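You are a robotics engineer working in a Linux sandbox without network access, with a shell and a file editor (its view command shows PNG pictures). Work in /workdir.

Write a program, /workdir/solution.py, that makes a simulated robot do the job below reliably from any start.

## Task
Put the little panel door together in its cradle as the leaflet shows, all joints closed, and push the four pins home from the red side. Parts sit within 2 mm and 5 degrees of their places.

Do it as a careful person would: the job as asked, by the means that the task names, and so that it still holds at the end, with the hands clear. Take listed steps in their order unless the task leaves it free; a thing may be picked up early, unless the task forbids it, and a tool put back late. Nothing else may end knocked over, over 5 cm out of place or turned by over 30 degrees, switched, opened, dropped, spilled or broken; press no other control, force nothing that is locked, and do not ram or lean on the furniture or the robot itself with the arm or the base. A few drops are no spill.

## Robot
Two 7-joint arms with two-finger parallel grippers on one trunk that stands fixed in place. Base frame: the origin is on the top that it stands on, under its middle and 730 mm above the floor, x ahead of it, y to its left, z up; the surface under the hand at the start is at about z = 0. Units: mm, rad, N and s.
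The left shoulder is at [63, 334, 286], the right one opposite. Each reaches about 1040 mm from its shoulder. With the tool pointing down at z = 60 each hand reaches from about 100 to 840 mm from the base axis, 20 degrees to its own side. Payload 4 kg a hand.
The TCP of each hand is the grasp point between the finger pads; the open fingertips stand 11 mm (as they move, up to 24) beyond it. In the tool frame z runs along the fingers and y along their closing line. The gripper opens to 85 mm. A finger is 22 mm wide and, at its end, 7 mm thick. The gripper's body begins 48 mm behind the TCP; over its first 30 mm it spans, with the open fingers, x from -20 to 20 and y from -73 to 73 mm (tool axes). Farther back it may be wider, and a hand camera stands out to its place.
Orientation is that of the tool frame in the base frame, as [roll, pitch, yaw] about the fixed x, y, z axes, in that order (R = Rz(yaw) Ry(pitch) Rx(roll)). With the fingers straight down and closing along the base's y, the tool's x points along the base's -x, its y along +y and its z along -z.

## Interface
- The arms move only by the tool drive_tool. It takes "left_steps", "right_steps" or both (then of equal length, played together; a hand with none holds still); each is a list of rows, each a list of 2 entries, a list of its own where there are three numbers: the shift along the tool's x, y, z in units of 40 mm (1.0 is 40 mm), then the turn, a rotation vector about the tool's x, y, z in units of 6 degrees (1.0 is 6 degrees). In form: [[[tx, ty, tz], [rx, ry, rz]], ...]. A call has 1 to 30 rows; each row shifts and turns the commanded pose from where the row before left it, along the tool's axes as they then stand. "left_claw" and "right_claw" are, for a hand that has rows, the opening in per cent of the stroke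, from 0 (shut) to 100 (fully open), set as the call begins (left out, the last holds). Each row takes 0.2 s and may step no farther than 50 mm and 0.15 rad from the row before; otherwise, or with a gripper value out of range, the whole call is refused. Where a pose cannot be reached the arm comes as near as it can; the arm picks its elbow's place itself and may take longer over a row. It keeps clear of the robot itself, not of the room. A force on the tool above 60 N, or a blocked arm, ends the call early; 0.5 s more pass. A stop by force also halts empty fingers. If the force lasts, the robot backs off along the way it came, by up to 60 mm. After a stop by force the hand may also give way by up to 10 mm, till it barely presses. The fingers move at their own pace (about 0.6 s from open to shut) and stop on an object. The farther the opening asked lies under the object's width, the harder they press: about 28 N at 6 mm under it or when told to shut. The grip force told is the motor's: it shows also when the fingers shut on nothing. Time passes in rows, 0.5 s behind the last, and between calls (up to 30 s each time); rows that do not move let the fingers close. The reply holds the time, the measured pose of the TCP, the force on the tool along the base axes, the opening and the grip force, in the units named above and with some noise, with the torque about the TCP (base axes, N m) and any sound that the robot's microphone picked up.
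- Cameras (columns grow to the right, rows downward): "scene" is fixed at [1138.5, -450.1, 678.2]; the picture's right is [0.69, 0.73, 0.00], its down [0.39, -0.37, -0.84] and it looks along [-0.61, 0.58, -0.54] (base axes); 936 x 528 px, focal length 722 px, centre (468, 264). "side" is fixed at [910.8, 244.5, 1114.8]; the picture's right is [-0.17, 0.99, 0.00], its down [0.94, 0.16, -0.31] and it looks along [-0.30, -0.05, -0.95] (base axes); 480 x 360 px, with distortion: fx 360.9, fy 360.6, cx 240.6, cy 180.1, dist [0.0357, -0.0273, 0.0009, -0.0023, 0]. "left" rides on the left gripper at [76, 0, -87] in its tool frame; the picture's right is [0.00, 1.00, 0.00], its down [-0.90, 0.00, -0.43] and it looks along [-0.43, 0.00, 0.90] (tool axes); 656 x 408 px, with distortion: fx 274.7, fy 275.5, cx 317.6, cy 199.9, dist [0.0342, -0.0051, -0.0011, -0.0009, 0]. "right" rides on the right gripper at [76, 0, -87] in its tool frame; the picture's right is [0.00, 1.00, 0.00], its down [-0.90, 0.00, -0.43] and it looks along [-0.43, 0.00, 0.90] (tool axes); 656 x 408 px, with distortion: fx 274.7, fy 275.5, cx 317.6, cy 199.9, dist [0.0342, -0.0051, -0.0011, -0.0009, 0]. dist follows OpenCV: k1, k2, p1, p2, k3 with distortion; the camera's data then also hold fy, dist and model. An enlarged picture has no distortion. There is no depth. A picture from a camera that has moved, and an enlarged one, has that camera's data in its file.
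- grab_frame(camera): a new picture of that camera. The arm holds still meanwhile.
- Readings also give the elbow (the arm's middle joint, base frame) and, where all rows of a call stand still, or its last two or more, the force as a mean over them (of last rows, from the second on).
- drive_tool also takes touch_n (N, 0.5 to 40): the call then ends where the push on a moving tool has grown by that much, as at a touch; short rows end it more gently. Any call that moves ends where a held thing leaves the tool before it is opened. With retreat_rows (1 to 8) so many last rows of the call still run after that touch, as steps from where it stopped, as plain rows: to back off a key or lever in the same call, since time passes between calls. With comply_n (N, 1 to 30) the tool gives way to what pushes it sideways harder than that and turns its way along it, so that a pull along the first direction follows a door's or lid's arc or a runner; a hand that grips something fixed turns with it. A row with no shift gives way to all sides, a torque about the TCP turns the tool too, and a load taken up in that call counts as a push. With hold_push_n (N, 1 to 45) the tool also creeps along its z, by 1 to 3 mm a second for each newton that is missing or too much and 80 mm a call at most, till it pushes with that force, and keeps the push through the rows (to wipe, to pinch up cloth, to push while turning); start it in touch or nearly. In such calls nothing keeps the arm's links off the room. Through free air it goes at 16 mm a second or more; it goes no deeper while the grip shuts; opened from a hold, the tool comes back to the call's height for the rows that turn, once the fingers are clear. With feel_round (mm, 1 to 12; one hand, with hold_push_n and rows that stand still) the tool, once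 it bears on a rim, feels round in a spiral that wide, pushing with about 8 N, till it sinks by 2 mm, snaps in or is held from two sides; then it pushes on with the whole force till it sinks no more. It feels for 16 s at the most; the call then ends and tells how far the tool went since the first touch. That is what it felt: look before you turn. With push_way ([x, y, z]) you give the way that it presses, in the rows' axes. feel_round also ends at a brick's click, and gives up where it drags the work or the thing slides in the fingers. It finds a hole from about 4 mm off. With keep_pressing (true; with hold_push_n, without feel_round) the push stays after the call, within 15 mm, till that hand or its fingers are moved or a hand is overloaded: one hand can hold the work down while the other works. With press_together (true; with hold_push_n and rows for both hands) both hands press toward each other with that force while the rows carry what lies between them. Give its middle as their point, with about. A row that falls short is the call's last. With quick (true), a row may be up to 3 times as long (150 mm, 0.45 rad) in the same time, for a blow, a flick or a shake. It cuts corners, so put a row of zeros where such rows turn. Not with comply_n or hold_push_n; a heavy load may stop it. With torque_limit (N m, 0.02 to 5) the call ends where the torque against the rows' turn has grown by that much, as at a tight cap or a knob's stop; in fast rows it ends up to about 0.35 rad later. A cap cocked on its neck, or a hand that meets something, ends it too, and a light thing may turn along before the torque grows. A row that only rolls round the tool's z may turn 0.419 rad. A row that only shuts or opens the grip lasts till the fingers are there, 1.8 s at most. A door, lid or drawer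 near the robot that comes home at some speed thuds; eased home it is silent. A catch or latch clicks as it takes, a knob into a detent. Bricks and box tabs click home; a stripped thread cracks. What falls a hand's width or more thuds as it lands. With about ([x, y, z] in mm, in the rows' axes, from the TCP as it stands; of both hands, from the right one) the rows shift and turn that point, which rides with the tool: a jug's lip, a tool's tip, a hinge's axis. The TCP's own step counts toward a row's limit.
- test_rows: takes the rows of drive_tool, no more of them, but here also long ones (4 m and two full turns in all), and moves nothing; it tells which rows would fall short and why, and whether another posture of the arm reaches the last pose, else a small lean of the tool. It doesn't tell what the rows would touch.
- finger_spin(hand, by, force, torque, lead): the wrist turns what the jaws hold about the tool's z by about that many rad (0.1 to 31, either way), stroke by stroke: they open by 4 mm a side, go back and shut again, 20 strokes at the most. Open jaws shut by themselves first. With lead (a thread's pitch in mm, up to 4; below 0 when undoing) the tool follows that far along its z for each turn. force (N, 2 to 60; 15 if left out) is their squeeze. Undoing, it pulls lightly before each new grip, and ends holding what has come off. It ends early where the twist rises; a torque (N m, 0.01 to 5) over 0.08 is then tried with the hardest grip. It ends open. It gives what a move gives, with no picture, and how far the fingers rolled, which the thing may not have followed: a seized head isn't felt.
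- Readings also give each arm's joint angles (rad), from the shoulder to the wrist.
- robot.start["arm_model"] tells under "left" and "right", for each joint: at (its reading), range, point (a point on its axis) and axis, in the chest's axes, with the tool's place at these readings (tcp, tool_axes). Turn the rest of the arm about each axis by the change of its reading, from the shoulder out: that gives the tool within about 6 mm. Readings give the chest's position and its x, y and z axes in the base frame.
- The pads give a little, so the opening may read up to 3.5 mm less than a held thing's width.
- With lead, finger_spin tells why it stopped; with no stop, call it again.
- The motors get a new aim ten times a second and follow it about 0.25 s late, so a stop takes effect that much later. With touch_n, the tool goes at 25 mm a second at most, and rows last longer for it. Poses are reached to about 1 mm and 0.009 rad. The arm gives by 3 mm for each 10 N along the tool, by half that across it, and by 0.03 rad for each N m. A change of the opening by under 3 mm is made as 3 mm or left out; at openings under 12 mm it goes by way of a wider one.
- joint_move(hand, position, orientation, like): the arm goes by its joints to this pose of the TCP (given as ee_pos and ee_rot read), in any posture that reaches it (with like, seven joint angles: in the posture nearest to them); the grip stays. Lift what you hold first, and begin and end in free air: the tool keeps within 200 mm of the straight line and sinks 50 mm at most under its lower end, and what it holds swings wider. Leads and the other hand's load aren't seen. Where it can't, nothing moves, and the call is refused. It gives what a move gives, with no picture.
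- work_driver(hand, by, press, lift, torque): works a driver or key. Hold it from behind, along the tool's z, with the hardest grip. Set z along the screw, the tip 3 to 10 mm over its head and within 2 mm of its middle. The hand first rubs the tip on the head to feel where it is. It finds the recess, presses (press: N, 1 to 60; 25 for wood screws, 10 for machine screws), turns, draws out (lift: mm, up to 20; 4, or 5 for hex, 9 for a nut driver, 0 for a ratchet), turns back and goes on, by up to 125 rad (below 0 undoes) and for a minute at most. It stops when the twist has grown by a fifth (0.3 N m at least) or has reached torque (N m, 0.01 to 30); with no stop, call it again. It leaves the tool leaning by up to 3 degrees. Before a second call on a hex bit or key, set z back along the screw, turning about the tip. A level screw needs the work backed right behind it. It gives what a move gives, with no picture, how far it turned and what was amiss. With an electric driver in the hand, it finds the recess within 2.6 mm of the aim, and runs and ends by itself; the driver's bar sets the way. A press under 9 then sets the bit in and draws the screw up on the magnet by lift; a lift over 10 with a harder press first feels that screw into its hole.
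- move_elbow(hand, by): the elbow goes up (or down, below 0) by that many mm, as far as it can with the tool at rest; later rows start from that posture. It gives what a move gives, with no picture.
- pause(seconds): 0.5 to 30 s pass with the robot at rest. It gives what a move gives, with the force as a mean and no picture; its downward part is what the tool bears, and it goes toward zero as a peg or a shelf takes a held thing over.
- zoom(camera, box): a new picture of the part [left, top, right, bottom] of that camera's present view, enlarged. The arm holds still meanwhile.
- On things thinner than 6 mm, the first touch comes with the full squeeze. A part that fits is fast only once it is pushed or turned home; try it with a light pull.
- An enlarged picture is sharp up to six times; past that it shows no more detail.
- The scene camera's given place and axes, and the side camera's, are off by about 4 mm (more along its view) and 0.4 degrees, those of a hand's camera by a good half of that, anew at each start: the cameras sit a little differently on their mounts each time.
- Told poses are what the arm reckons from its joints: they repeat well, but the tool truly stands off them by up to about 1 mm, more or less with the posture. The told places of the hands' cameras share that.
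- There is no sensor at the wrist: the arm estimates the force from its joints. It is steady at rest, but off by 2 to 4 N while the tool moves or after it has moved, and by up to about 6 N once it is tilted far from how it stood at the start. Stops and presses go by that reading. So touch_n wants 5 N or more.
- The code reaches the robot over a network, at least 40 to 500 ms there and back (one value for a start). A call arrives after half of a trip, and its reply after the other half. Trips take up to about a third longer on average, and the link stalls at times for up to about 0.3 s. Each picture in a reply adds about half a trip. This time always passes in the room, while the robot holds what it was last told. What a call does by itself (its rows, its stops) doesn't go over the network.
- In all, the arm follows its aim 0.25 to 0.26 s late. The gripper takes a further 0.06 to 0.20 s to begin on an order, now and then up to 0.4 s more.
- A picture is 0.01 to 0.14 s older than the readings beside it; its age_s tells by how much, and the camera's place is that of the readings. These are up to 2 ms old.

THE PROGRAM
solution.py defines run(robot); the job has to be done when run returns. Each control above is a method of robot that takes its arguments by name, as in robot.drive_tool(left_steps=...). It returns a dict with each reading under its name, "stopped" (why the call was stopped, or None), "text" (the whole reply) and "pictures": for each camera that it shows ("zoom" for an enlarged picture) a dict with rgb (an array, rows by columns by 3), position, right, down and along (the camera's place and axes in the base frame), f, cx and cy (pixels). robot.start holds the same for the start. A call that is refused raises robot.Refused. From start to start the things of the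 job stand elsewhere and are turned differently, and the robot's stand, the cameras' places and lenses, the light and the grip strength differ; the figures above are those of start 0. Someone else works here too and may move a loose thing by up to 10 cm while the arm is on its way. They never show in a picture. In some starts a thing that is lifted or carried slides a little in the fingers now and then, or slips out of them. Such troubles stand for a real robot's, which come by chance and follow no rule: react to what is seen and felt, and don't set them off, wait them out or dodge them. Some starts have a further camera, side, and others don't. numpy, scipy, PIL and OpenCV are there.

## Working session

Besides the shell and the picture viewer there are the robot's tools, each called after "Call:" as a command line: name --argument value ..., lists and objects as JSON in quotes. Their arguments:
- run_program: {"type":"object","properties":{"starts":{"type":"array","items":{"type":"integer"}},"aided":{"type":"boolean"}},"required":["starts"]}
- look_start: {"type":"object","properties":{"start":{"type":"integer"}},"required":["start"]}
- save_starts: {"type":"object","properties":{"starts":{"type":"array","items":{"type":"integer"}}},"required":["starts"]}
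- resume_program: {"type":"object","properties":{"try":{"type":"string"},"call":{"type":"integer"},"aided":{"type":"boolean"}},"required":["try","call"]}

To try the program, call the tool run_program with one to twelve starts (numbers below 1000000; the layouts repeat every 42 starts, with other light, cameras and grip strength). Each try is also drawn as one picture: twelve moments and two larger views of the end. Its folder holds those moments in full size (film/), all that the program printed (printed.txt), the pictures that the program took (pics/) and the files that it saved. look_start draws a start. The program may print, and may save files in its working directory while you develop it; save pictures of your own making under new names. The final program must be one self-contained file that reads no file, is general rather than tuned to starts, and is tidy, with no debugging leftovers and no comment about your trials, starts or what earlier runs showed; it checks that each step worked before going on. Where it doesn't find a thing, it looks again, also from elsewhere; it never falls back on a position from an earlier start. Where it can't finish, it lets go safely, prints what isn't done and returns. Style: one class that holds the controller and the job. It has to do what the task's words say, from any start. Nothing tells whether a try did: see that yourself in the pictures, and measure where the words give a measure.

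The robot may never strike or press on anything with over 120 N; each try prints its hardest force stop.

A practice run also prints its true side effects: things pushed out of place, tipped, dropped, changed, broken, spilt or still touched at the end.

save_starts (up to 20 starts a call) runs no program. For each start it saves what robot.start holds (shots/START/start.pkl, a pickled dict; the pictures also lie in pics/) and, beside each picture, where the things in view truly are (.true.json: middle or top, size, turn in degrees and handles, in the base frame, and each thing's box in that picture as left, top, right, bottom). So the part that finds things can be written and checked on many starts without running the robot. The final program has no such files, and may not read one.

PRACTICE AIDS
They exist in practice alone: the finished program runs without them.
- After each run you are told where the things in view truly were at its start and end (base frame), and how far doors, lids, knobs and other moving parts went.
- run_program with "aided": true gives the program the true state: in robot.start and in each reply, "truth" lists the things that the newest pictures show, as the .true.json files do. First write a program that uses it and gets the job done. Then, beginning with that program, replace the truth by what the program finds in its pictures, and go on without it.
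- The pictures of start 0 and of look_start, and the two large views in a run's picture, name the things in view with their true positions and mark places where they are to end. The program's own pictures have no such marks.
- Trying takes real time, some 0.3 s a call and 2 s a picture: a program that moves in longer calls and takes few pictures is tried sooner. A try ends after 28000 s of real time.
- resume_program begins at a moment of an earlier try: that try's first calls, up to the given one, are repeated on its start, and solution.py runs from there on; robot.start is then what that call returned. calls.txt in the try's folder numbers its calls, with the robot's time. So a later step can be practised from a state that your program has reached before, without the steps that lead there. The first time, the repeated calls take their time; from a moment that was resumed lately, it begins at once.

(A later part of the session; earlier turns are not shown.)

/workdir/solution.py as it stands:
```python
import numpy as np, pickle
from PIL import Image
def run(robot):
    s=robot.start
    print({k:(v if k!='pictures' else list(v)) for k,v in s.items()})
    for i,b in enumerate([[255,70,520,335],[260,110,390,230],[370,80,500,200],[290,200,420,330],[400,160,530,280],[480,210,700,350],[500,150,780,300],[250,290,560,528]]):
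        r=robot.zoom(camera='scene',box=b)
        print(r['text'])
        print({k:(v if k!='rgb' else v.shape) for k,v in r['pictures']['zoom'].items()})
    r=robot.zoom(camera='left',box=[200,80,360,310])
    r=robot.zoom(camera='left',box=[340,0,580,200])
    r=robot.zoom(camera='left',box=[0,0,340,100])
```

View /workdir/pics/m0.png

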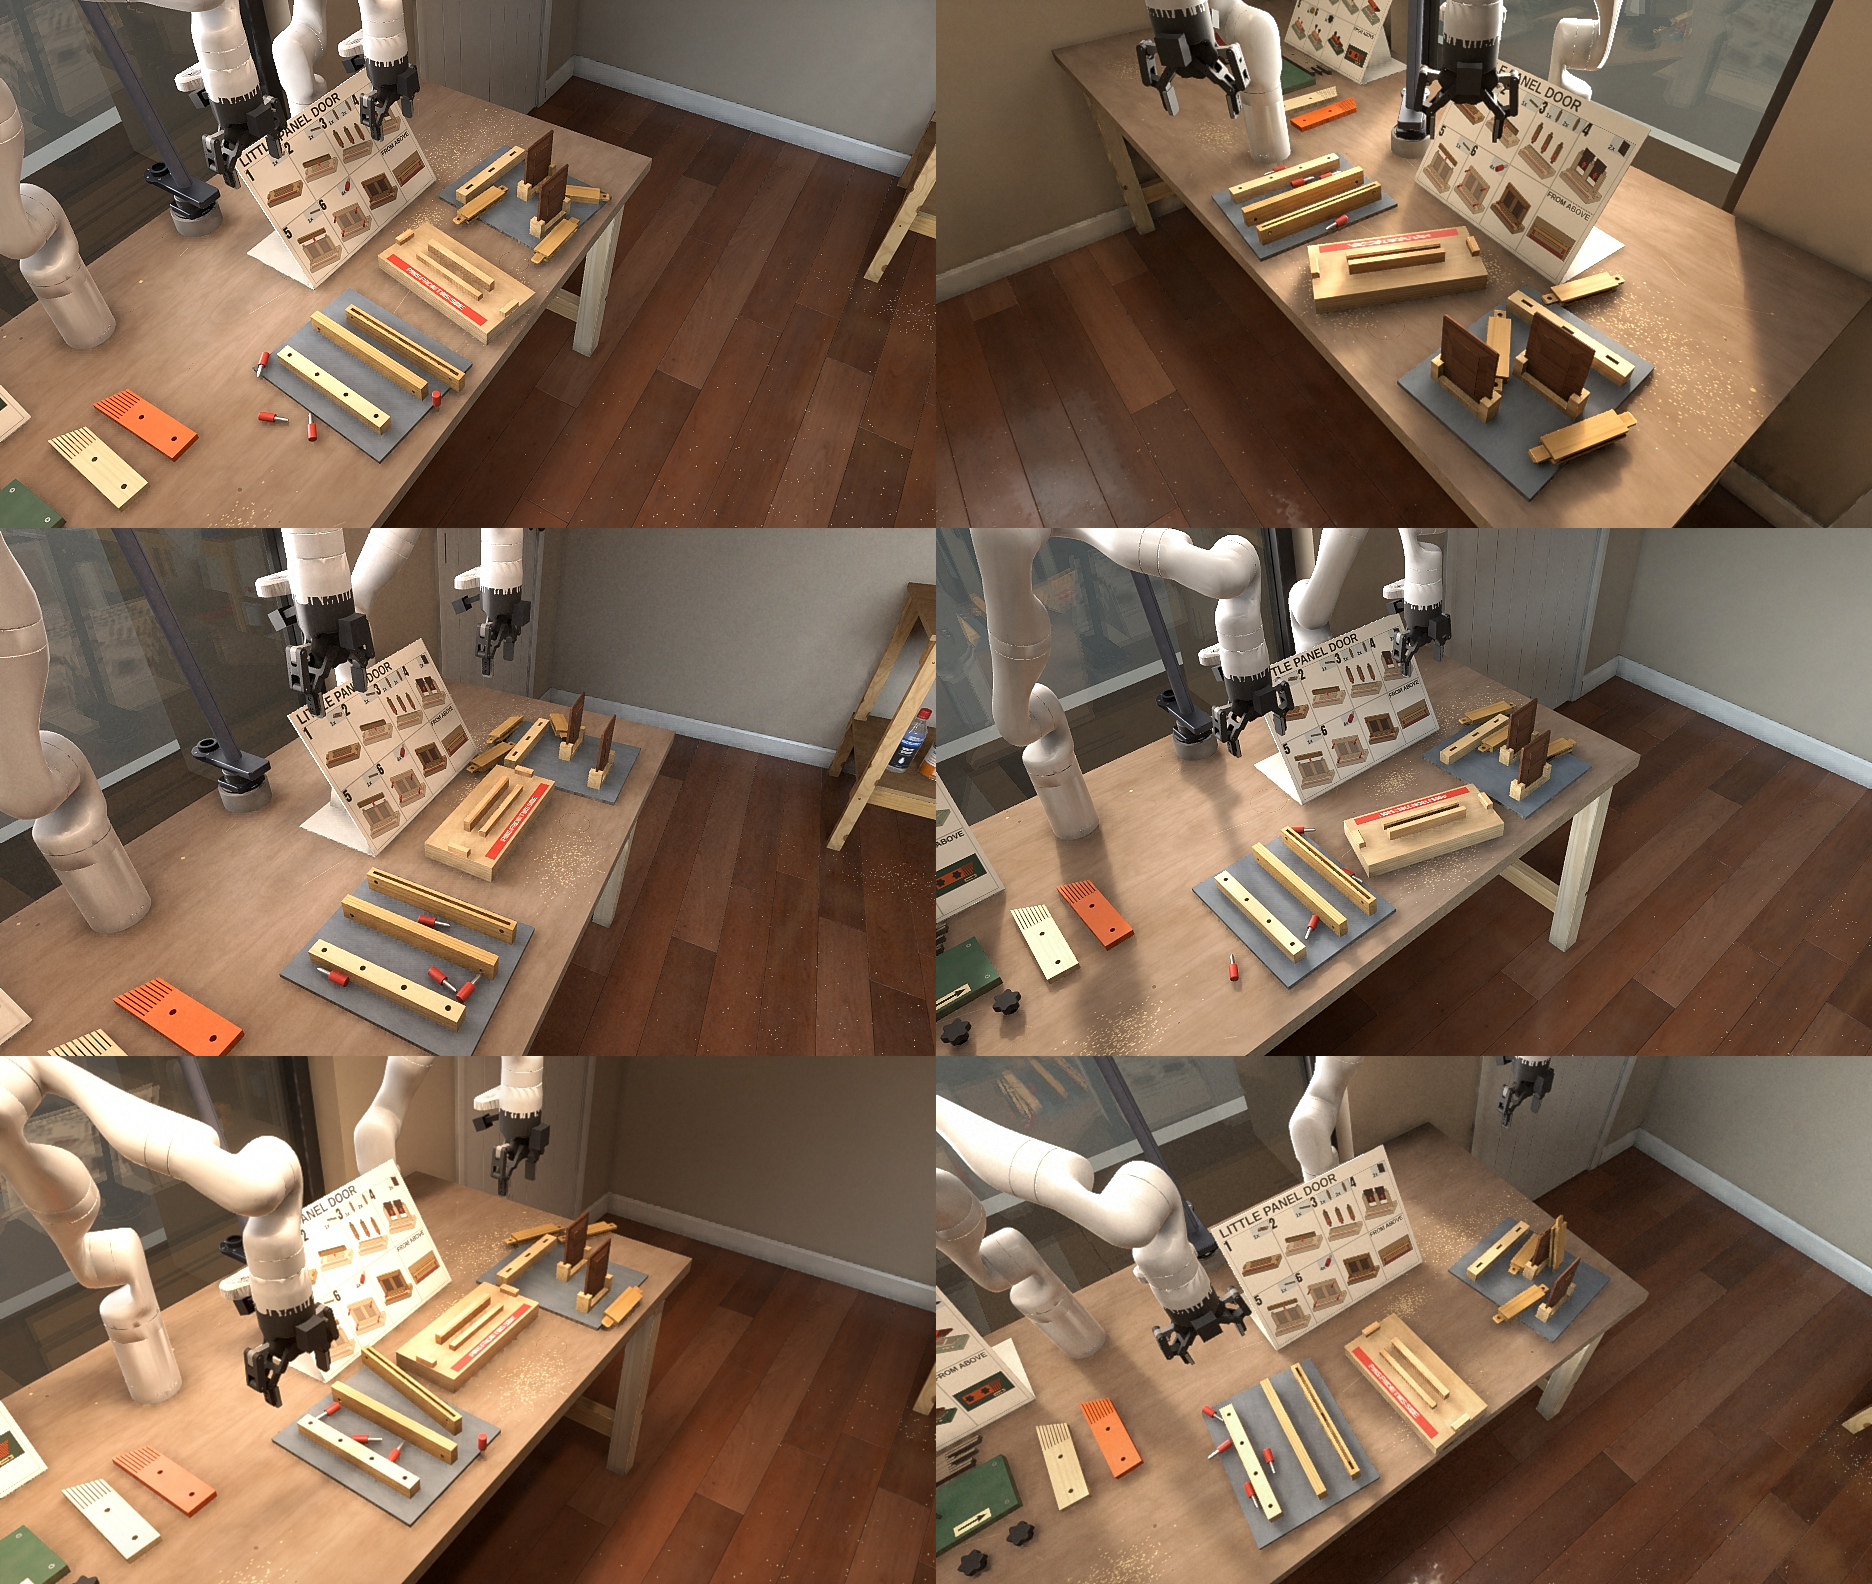

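```bash
cd /workdir; cat > lst2.py <<'EOF'
import json,glob,sys,pickle
for s in map(int,sys.argv[1:]):
    th={}
    for f in sorted(glob.glob(f'shots/{s}/pics/*.true.json')):
        for t in json.load(open(f))['things']:
            th[(t['name'],tuple(t['centre']))]=t
    st=pickle.load(open(f'shots/{s}/start.pkl','rb'))
    out=[]
    for k in sorted(th):
        t=th[k]
        n=t['name']
        sh={'door cradle':'CR','door leaflet':'LF','drawbore pin':'p','oak centre rail':'C','oak end rail':'E','oak stile':'S','raised walnut panel':'W'}.get(n)
        if sh: out.append(f"{sh}({','.join(str(int(c)) for c in t['centre'])}|{int(t['yaw'])}|{t['tilt']})")
    print(s,' '.join(out))
EOF
python3 lst2.py $(seq 7 27)
```

```text
7 CR(596,179,32|-100|0) LF(252,209,133|93|0) p(505,-256,26|16|0) p(617,-257,26|77|0) p(688,-226,16|80|90) p(692,-181,16|6|90) C(560,624,15|-92|90) E(363,391,52|96|61) E(405,555,18|7|90) S(550,-110,27|180|180) S(601,-143,27|179|0) W(555,531,78|88|0) W(647,447,78|88|0)
8 CR(523,98,32|-81|0) LF(326,319,133|48|0) p(106,-89,12|-144|100) p(323,-302,16|-39|90) p(370,-216,16|-121|90) p(392,-131,16|128|90) C(699,219,18|-71|90) E(611,360,18|126|90) E(848,346,18|168|90) S(287,-17,27|-46|0) S(311,-113,27|135|180) W(777,322,78|51|0) W(799,200,78|51|0)
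9 CR(536,144,32|2|0) LF(271,215,133|90|0) p(385,-228,26|156|0) p(414,-264,11|-145|97) p(450,-76,16|60|90) p(550,9,26|9|0) C(694,413,90|99|15) E(555,555,18|-53|84) E(630,361,18|-158|90) S(550,-110,27|180|180) S(550,-40,27|180|0) W(569,470,78|97|0) W(672,402,78|97|1)
10 CR(535,181,32|48|0) LF(261,235,133|92|0) p(411,-155,16|-148|90) p(560,-250,17|9|116) p(588,-166,16|87|90) p(674,-75,17|105|90) C(556,399,18|-64|90) E(431,537,18|175|90) E(712,491,18|-175|90) S(552,-110,27|178|180) S(554,-40,27|178|0) W(577,527,78|86|0) W(666,440,78|86|0)
11 CR(536,232,32|-173|0) LF(263,177,133|90|0) p(336,-59,7|162|90) p(454,-11,26|151|0) p(529,-14,26|-2|0) p(727,-111,7|7|90) C(609,552,18|158|90) E(398,500,18|-176|90) E(539,591,80|-156|18) S(555,-132,27|177|180) S(559,-62,27|177|0) W(548,519,78|89|1) W(641,438,78|89|0)
12 CR(462,2,32|52|0) LF(294,270,133|47|0) p(197,-18,26|166|0) p(208,-340,16|16|90) p(239,-75,16|174|90) p(270,-100,16|75|90) C(705,321,18|-51|90) E(549,321,15|-47|90) E(637,201,18|145|90) S(236,-206,27|140|180) S(281,-153,27|140|0) W(733,261,78|43|0) W(740,137,78|43|0)
13 CR(583,179,32|111|0) LF(254,221,133|85|0) p(408,-226,26|29|0) p(435,-193,16|2|90) p(483,-188,16|105|90) p(677,-236,16|92|90) C(430,427,33|57|71) E(332,548,10|86|91) E(547,453,27|82|81) S(563,-49,27|-178|0) S(566,-119,27|-178|180) W(559,543,78|95|0) W(662,473,78|95|0)
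14 CR(510,280,32|90|0) LF(260,246,133|91|0) p(438,-151,16|115|90) p(632,-144,16|82|90) p(643,-63,16|-88|90) p(717,18,16|-105|90) C(426,552,32|-40|108) E(349,641,14|105|95) E(713,577,18|-156|90) S(568,-21,27|178|180) S(602,107,9|178|90) W(549,686,78|99|0) W(655,621,78|99|0)
15 CR(510,180,32|90|0) LF(260,196,133|90|0) p(445,-9,16|106|90) p(540,-69,16|-69|90) p(621,-157,16|-81|90) p(665,-245,26|-64|0) C(498,609,18|-179|90) E(401,420,18|7|90) E(605,597,18|-104|90) S(539,-33,27|-177|0) S(543,-103,27|-177|180) W(555,525,78|90|0) W(650,445,78|90|0)
16 CR(574,162,32|-5|0) LF(262,117,133|90|0) p(418,-191,16|-135|90) p(584,-213,16|113|90) p(665,-186,16|77|90) p(670,-37,26|156|0) C(409,585,18|-62|90) E(501,513,18|-9|90) E(700,455,18|-13|90) S(554,-149,27|176|180) S(558,-79,27|176|0) W(554,514,78|93|0) W(653,439,78|93|0)
17 CR(592,175,32|127|0) LF(284,227,133|90|0) p(469,-29,16|116|90) p(474,-259,16|78|90) p(525,-46,16|19|90) p(581,-26,16|155|90) C(504,402,18|156|90) E(397,438,15|180|89) E(523,617,18|-179|90) S(549,-125,27|-177|180) S(591,-88,27|4|0) W(579,538,78|85|1) W(666,450,78|85|0)
18 CR(567,235,32|151|0) p(406,-148,17|155|90) p(679,-212,11|146|98) p(693,35,26|47|0) p(703,-133,26|-125|0) C(399,670,15|-52|90) E(384,596,16|137|95) E(580,643,18|-101|90) S(535,5,27|-178|0) S(538,-65,27|-178|180) W(557,570,78|88|0) W(650,487,78|88|0)
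19 CR(510,180,32|90|0) LF(253,174,133|93|0) p(426,-26,16|-41|90) p(452,-175,16|-106|90) p(508,-179,16|-135|90) p(691,-227,17|-15|90) C(566,463,27|69|90) E(392,501,18|-160|90) E(585,360,14|60|86) S(427,-89,27|180|0) S(538,-127,27|-176|180) W(546,554,78|96|0) W(648,484,78|96|0)
20 CR(581,183,32|92|0) LF(262,165,133|89|0) p(462,-142,16|174|90) p(561,-244,16|163|90) p(607,4,26|120|0) p(692,-179,16|-37|90) C(481,394,25|161|96) E(381,574,28|-82|108) E(426,440,18|-166|90) S(544,-108,27|175|180) S(550,-38,27|175|0) W(544,594,78|98|0) W(649,528,78|98|0)
21 CR(582,177,32|-91|0) LF(270,229,133|88|0) p(385,-173,26|-146|0) p(448,-82,16|-125|90) p(520,-160,16|10|90) p(718,-278,8|-39|90) C(568,368,18|70|90) E(394,431,15|175|92) E(594,394,35|-16|73) S(548,-127,27|176|180) S(599,-33,27|178|0) W(560,524,78|94|0) W(659,450,78|94|0)
22 CR(495,9,32|-39|0) p(42,-231,8|-144|90) p(156,-279,16|-102|90) p(271,-277,16|-169|90) p(323,-32,8|54|90) C(708,217,42|-39|76) E(644,170,27|-94|90) E(764,171,18|-171|90) S(237,-179,27|135|180) S(286,-129,27|135|0) W(676,242,78|41|0) W(679,118,78|41|0)
23 CR(510,180,32|90|0) LF(261,221,133|89|0) p(419,-33,26|95|0) p(614,-180,16|-151|90) p(621,-8,26|29|0) p(745,-187,8|-172|90) C(617,426,18|0|90) E(313,499,9|-83|90) E(423,567,33|109|112) S(543,-66,27|-174|0) S(550,-135,27|-174|180) W(566,540,78|93|0) W(665,465,78|93|0)
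24 CR(536,217,32|176|0) LF(256,175,133|87|0) p(504,-268,11|-147|98) p(523,-81,16|61|90) p(601,3,26|-6|0) p(686,-166,16|51|90) C(544,617,17|164|97) E(474,441,44|-99|90) E(707,394,18|150|90) S(578,-116,27|179|180) S(579,-46,27|179|0) W(573,520,78|87|0) W(663,435,78|87|0)
25 CR(589,199,32|180|0) LF(268,160,133|90|0) p(365,-54,8|-14|90) p(498,-61,17|-24|90) p(562,-322,7|-172|90) p(714,-247,26|-29|0) C(541,464,18|-44|90) E(623,606,18|-73|90) E(669,523,18|178|90) S(537,0,27|177|0) S(561,-111,27|176|180) W(526,584,78|91|0) W(622,505,78|91|0)
26 CR(584,99,32|-180|0) LF(263,110,133|84|0) p(480,-156,16|136|90) p(485,-256,26|10|0) p(538,-158,16|11|90) p(658,-161,16|-152|90) C(559,434,18|110|90) E(306,431,18|71|90) E(712,418,18|3|90) S(550,-110,27|180|180) S(616,-53,27|0|0) W(573,519,78|84|0) W(660,429,78|84|0)
27 CR(559,217,32|147|0) LF(256,236,133|88|0) p(396,-203,26|101|0) p(425,-114,16|-67|90) p(584,-107,16|57|90) p(629,-129,16|48|90) C(708,623,17|37|95) E(403,585,18|-175|90) E(561,487,18|-128|90) S(546,-73,27|175|180) S(591,-1,27|-179|0) W(552,618,78|99|0) W(659,553,78|99|0)
```

View /workdir/pics/m1.png

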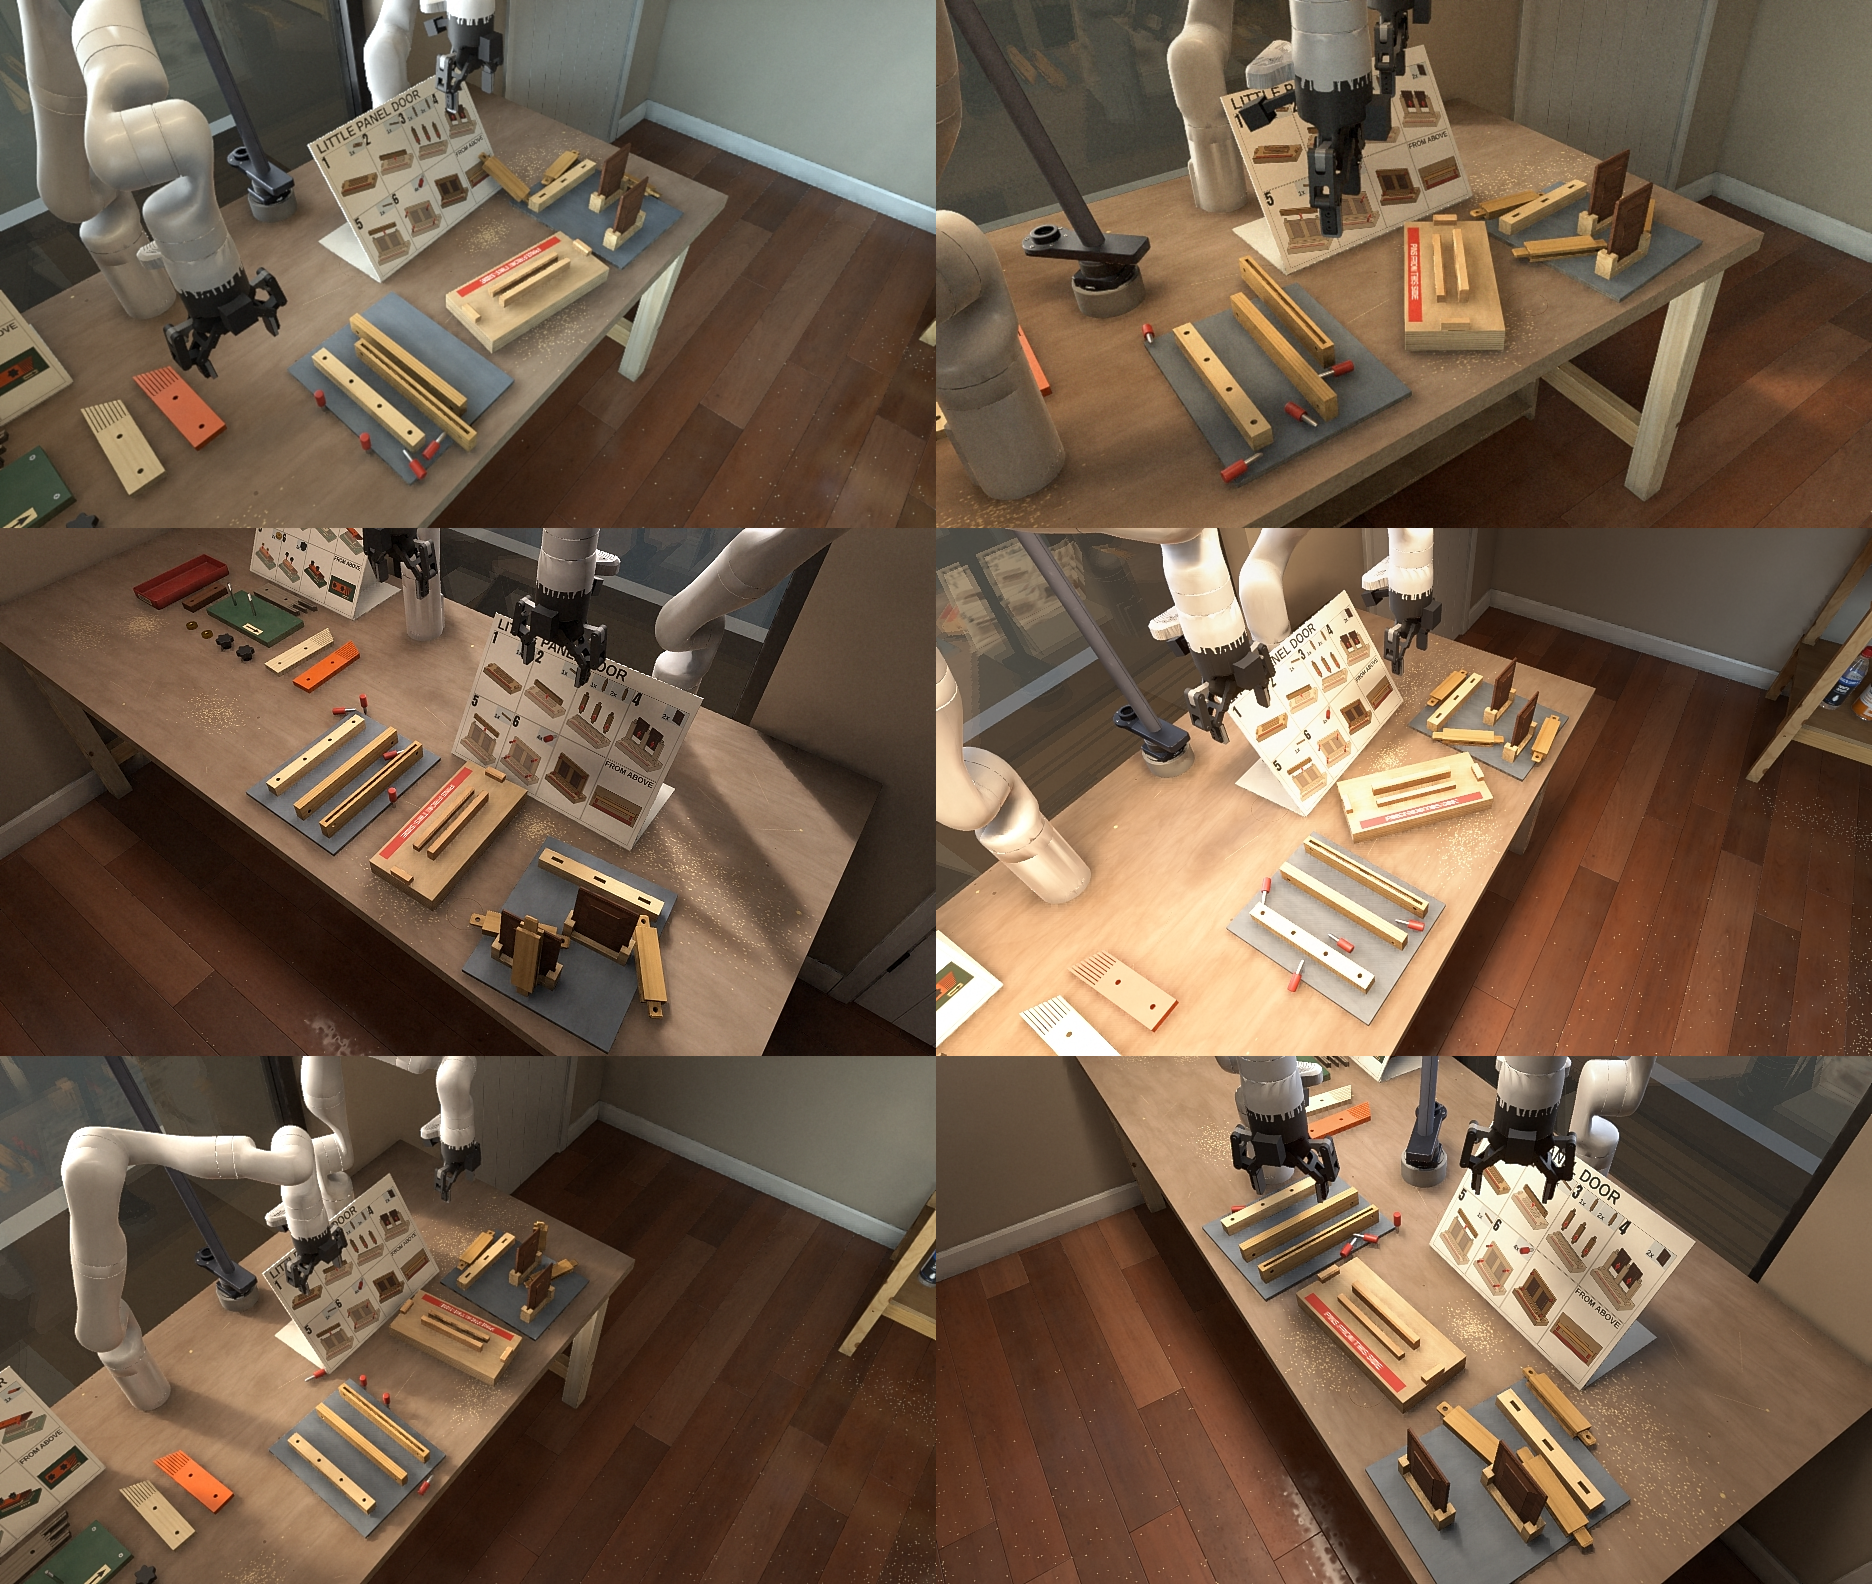

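```bash
mkdir -p /workdir/dev; cd /workdir; cat > dev/base.py <<'EOF'
import numpy as np, time, pickle, os
from scipy.spatial.transform import Rotation as Rot
def T_(R=None,p=(0,0,0)):
    T=np.eye(4); T[:3,3]=p
    if R is not None: T[:3,:3]=R
    return T
def unit(v):
    v=np.asarray(v,float); return v/np.linalg.norm(v)
def rv(v): return Rot.from_rotvec(v).as_matrix()
def down(yaw,tilt=0):
    # yaw: heading the camera looks toward; tilt>0 leans fingers toward the heading
    return rv([0,0,np.radians(yaw)])@rv([0,-np.radians(tilt),0])@np.diag([-1.,1,-1])
class B:
    def __init__(s,robot):
        s.r=robot; s.last=robot.start; s.cmd={h:s.pose(h) for h in('left','right')}
    def pose(s,h): return T_(Rot.from_euler('xyz',s.last[h+'_ee_rot']).as_matrix(),s.last[h+'_ee_pos'])
    def rows(s,A,Bb,step=40,ang=.12,n=None):
        d=Bb[:3,3]-A[:3,3]; w=Rot.from_matrix(A[:3,:3].T@Bb[:3,:3]).as_rotvec()
        n=n or max(1,int(np.ceil(max(np.linalg.norm(d)/step,np.linalg.norm(w)/ang))))
        return [[list((A[:3,:3]@rv(w*i/n)).T@d/n/40),list(w/n/np.radians(6))] for i in range(n)]
    def go(s,h,T,step=40,ang=.12,claw=None,n=None,frm=None,**k):
        rows=s.rows(s.pose(h) if frm is None else frm,T,step,ang,n)
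        if claw is not None: k[h+'_claw']=claw
        for i in range(0,len(rows),30):
            s.last=s.r.drive_tool(**{h+'_steps':rows[i:i+30]},**k)
        e=np.linalg.inv(T)@s.pose(h)
        print(h,'t',s.last['time'],'err',np.round(s.pose(h)[:3,3]-T[:3,3],1),np.round(Rot.from_matrix(e[:3,:3]).as_rotvec(degrees=True),2),'F',s.last[h+'_ft_force'],'op',s.last[h+'_opening'],s.last['stopped'],list(s.last.get('pictures',{})))
        return s.last
    def look(s,h,p,dist,yaw=0,tilt=0,a=8):
        R=down(yaw,tilt); v=np.array([-np.sin(np.radians(a)),0,np.cos(np.radians(a))])
        return s.go(h,T_(R,np.array(p)-R@(np.array([76,0,-87])+v*dist)))
    def zoomat(s,h,p,k):
        T=s.pose(h); q=np.linalg.inv(T)@np.r_[p,1]; q=q[:3]-[76,0,-87]
        x,y,z=q[1],q@[-.902,0,-.432],q@[-.432,0,.902]
        u,v=317.6+274.7*x/z,199.9+275*y/z
        w,hh=328/k,204/k
        u=np.clip(u,w,656-w); v=np.clip(v,hh,408-hh)
        return s.r.zoom(camera=h,box=[u-w,v-hh,u+w,v+hh])
EOF
cat dev/base.py > solution.py; cat >> solution.py <<'EOF'
def run(robot):
    b=B(robot); t0=time.time()
    print(os.getcwd(), os.path.exists('/workdir/dev/base.py'))
    b.go('left',T_(down(0),[450,400,330]))
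    print(b.last['text'])
    b.look('right',[600,-55,45],260); b.zoomat('right',[600,-55,45],1.6)
    b.look('right',[700,-62,45],150); b.zoomat('right',[700,-62,45],3)
    b.look('right',[603,-55,45],150); b.zoomat('right',[603,-55,45],3)
    b.look('right',[723,-122,30],200,yaw=60,tilt=35); b.zoomat('right',[723,-122,30],4)
    b.look('right',[564,-265,7],150); b.zoomat('right',[564,-265,7],4)
    b.look('right',[564,-265,7],300);
    b.look('left',[586,140,40],300); b.zoomat('left',[586,140,40],1.3)
    b.look('left',[586,140,40],300,yaw=-90); b.zoomat('left',[586,140,40],2)
    b.look('left',[507,366,27],300,yaw=-90); b.zoomat('left',[507,366,27],3)
    b.look('left',[701,353,27],300,yaw=-90); b.zoomat('left',[701,353,27],3)
    b.look('left',[661,401,100],250,yaw=0,tilt=30); b.zoomat('left',[661,401,80],2)
    print(time.time()-t0, time.process_time())
EOF
```

```text
(no output)
```

Call:
run_program --starts '[1]'

```text
start 1: the program ran to its end; ended at 28 s after 22 calls; force stops 0; side effects: none; picture: runs/004_start1/film.png
truly, at the start (base frame, mm): door cradle middle [586.0, 140.0, 32.0], turned -11.0 degrees; oak stile middle [603.0, -55.0, 27.0], turned 176.0 degrees; oak stile middle [559.0, -104.0, 27.0], turned 175.0 degrees; drawbore pin middle [723.0, -122.0, 26.0], turned -171.0 degrees; drawbore pin middle [408.0, -220.0, 16.0], turned -151.0 degrees; drawbore pin middle [564.0, -265.0, 7.0], turned -135.0 degrees; drawbore pin middle [498.0, -287.0, 8.0], turned -67.0 degrees; oak end rail middle [507.0, 366.0, 18.0], turned -11.0 degrees; oak centre rail middle [701.0, 353.0, 18.0], turned 176.0 degrees; oak end rail middle [663.0, 505.0, 21.0], turned 115.0 degrees; raised walnut panel middle [661.0, 401.0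, 78.0], turned 83.0 degrees; raised walnut panel middle [576.0, 493.0, 78.0], turned 83.0 degrees; door leaflet middle [262.0, 191.0, 133.0], turned 89.0 degrees; stile and pin board middle [558.0, -119.0, 18.0], turned 85.0 degrees; rail and panel board middle [566.0, 454.0, 25.0], turned 83.0 degrees
truly, at the end (base frame, mm): door cradle middle [586.0, 140.0, 32.0], turned -11.0 degrees; oak stile middle [603.0, -55.0, 27.0], turned 176.0 degrees; oak stile middle [559.0, -104.0, 27.0], turned 175.0 degrees; drawbore pin middle [723.0, -122.0, 26.0], turned -171.0 degrees; drawbore pin middle [408.0, -220.0, 16.0], turned -151.0 degrees; drawbore pin middle [564.0, -265.0, 7.0], turned -135.0 degrees; drawbore pin middle [498.0, -287.0, 8.0], turned -67.0 degrees; oak end rail middle [507.0, 366.0, 18.0], turned -11.0 degrees; oak centre rail middle [701.0, 353.0, 18.0], turned 176.0 degrees; oak end rail middle [663.0, 505.0, 21.0], turned 115.0 degrees; raised walnut panel middle [661.0, 401.0, 78.0], turned 83.0 degrees; raised walnut panel middle [576.0, 493.0, 78.0], turned 83.0 degrees; stile and pin board middle [558.0, -119.0, 18.0], turned 85.0 degrees; rail and panel board middle [566.0, 454.0, 25.0], turned 83.0 degrees; orange featherboard middle [316.0, -410.0, 7.0], turned -179.0 degrees; new featherboard middle [316.0, -505.0, 7.0], turned 176.0 degrees
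/workdir/runs/004_start1 True
left t 2.5 err [ 0.5 -0.9  0.3] [0.09 0.   0.09] F [-1.2, 1.0, 2.5] op 85.2 None []
time: 2.5
left_ee_pos: [450.5, 399.1, 330.3]
left_ee_rot: [-3.14, 0.0, 3.14]
left_ft_force: [-1.2, 1.0, 2.5]
left_ft_torque: [-0.06, -0.11, -0.25]
left_opening: 85.2
left_finger_force: 0.1
left_joint angles: [-0.84, 0.326, -0.909, 1.524, 0.258, 1.419, 3.06]
left_elbow: [141.1, 432.0, 686.0]
right_ee_pos: [365.0, -91.0, 363.9]
right_ee_rot: [-3.14, 0.0, -3.141]
right_ft_force: [-0.3, 0.1, -0.1]
right_ft_torque: [0.0, -0.04, 0.02]
right_opening: 85.2
right_finger_force: 0.1
right_joint angles: [0.449, 0.19, -0.267, 1.471, 0.052, 1.487, 2.426]
right_elbow: [133.1, -301.1, 699.0]
left joints allow a turn about the tool's z of: [0.698, -6.283]
chest position: [-0.1, 0.2, 286.0]
chest axes: [[1.0, 0.0, 0.0], [0.0, 1.0, 0.0], [0.0, 0.0, 1.0]]
right t 4.7 err [ 1.3 -0.5 -0.4] [ 0.09  0.17 -0.03] F [-0.8, -1.2, 0.0] op 85.2 None []
right t 7.6 err [-23.7   0.5  20.6] [-0.49 -0.57  0.09] F [-0.3, -0.9, -0.9] op 85.2 None []
right t 9.4 err [-0.3  0.2  0.6] [ 0.09 -0.29  0.09] F [0.6, -1.5, 0.1] op 85.2 None []
right t 12.5 err [-7.9 14.2 -7.6] [2.76 5.35 9.29] F [0.1, -1.0, -0.6] op 85.2 None []
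right t 14.9 err [-1.2  0.5  0.3] [-0.09 -0.11  0.32] F [-0.4, -1.1, -0.4] op 85.2 None []
right t 17.1 err [ 1.6 -0.2 -0.6] [ 0.21  0.11 -0.32] F [-1.0, -2.4, -0.5] op 85.2 None []
left t 19.6 err [-0.  -0.8 -0.3] [-0.26  0.11  0.09] F [-2.0, 0.8, 1.8] op 85.2 None []
left t 23.4 err [10.1 13.   0.1] [ -0.33  -0.38 -33.59] F [0.8, 1.4, -0.2] op 85.2 None []
left t 24.2 err [  84.  -203.7   11.7] [ -0.62  -0.36 -32.21] F [-0.4, 0.2, 0.8] op 85.2 None []
left t 25.0 err [-109.9 -189.9   11.6] [ -0.62  -0.36 -32.21] F [0.5, -0.1, 0.8] op 85.2 None []
left t 27.6 err [-0.7  0.  -0.6] [ 0.42 -0.08  0.18] F [-0.5, -0.1, 0.5] op 85.2 None []
33.75592875480652 0.572912881
```

```bash
cd /workdir; d=$(ls -d runs/* | tail -1); echo $d; cat $d/printed.txt; ls $d/pics | grep png | tr '\n' ' '
```

```text
runs/004_start1
/workdir/runs/004_start1 True
left t 2.5 err [ 0.5 -0.9  0.3] [0.09 0.   0.09] F [-1.2, 1.0, 2.5] op 85.2 None []
time: 2.5
left_ee_pos: [450.5, 399.1, 330.3]
left_ee_rot: [-3.14, 0.0, 3.14]
left_ft_force: [-1.2, 1.0, 2.5]
left_ft_torque: [-0.06, -0.11, -0.25]
left_opening: 85.2
left_finger_force: 0.1
left_joint angles: [-0.84, 0.326, -0.909, 1.524, 0.258, 1.419, 3.06]
left_elbow: [141.1, 432.0, 686.0]
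right_ee_pos: [365.0, -91.0, 363.9]
right_ee_rot: [-3.14, 0.0, -3.141]
right_ft_force: [-0.3, 0.1, -0.1]
right_ft_torque: [0.0, -0.04, 0.02]
right_opening: 85.2
right_finger_force: 0.1
right_joint angles: [0.449, 0.19, -0.267, 1.471, 0.052, 1.487, 2.426]
right_elbow: [133.1, -301.1, 699.0]
left joints allow a turn about the tool's z of: [0.698, -6.283]
chest position: [-0.1, 0.2, 286.0]
chest axes: [[1.0, 0.0, 0.0], [0.0, 1.0, 0.0], [0.0, 0.0, 1.0]]
right t 4.7 err [ 1.3 -0.5 -0.4] [ 0.09  0.17 -0.03] F [-0.8, -1.2, 0.0] op 85.2 None []
right t 7.6 err [-23.7   0.5  20.6] [-0.49 -0.57  0.09] F [-0.3, -0.9, -0.9] op 85.2 None []
right t 9.4 err [-0.3  0.2  0.6] [ 0.09 -0.29  0.09] F [0.6, -1.5, 0.1] op 85.2 None []
right t 12.5 err [-7.9 14.2 -7.6] [2.76 5.35 9.29] F [0.1, -1.0, -0.6] op 85.2 None []
right t 14.9 err [-1.2  0.5  0.3] [-0.09 -0.11  0.32] F [-0.4, -1.1, -0.4] op 85.2 None []
right t 17.1 err [ 1.6 -0.2 -0.6] [ 0.21  0.11 -0.32] F [-1.0, -2.4, -0.5] op 85.2 None []
left t 19.6 err [-0.  -0.8 -0.3] [-0.26  0.11  0.09] F [-2.0, 0.8, 1.8] op 85.2 None []
left t 23.4 err [10.1 13.   0.1] [ -0.33  -0.38 -33.59] F [0.8, 1.4, -0.2] op 85.2 None []
left t 24.2 err [  84.  -203.7   11.7] [ -0.62  -0.36 -32.21] F [-0.4, 0.2, 0.8] op 85.2 None []
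left t 25.0 err [-109.9 -189.9   11.6] [ -0.62  -0.36 -32.21] F [0.5, -0.1, 0.8] op 85.2 None []
left t 27.6 err [-0.7  0.  -0.6] [ 0.42 -0.08  0.18] F [-0.5, -0.1, 0.5] op 85.2 None []
33.75592875480652 0.572912881
000_left.png 000_right.png 000_scene.png 000_side.png 003_zoom.png 006_zoom.png 008_zoom.png 010_zoom.png 013_zoom.png 016_zoom.png 019_zoom.png 021_zoom.png 023_zoom.png 025_zoom.png 
```

```bash
cd /workdir; cat > mont.py <<'EOF'
import sys
from PIL import Image, ImageDraw
out=sys.argv[1]; cols=int(sys.argv[2]); fs=sys.argv[3:]
ims=[Image.open(f).convert('RGB') for f in fs]
w,h=ims[0].size
sc=min(1,1970/(w*cols)); w,h=int(w*sc),int(h*sc)
W=Image.new('RGB',(w*cols,h*((len(ims)+cols-1)//cols)))
for i,(im,f) in enumerate(zip(ims,fs)):
    im=im.resize((w,h)); ImageDraw.Draw(im).text((3,3),f.split('/')[-1],fill=(0,255,255))
    W.paste(im,((i%cols)*w,(i//cols)*h))
W.save(out)
EOF
python3 mont.py pics/a.png 3 runs/004_start1/pics/0{03,06,08,10,13,16,19,21,25}_zoom.png; cat runs/004_start1/calls.txt | head -30
```

```text
1 2.5 s drive_tool
2 4.7 s drive_tool
3 4.8 s zoom
4 7.6 s drive_tool
5 7.7 s zoom
6 9.4 s drive_tool
7 9.5 s zoom
8 12.5 s drive_tool
9 12.5 s zoom
10 14.9 s drive_tool
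11 14.9 s zoom
12 17.1 s drive_tool
13 19.6 s drive_tool
14 19.6 s zoom
15 23.4 s drive_tool
16 23.4 s zoom
17 24.2 s drive_tool
18 24.2 s zoom
19 25.0 s drive_tool
20 25.1 s zoom
21 27.6 s drive_tool
22 27.7 s zoom
```

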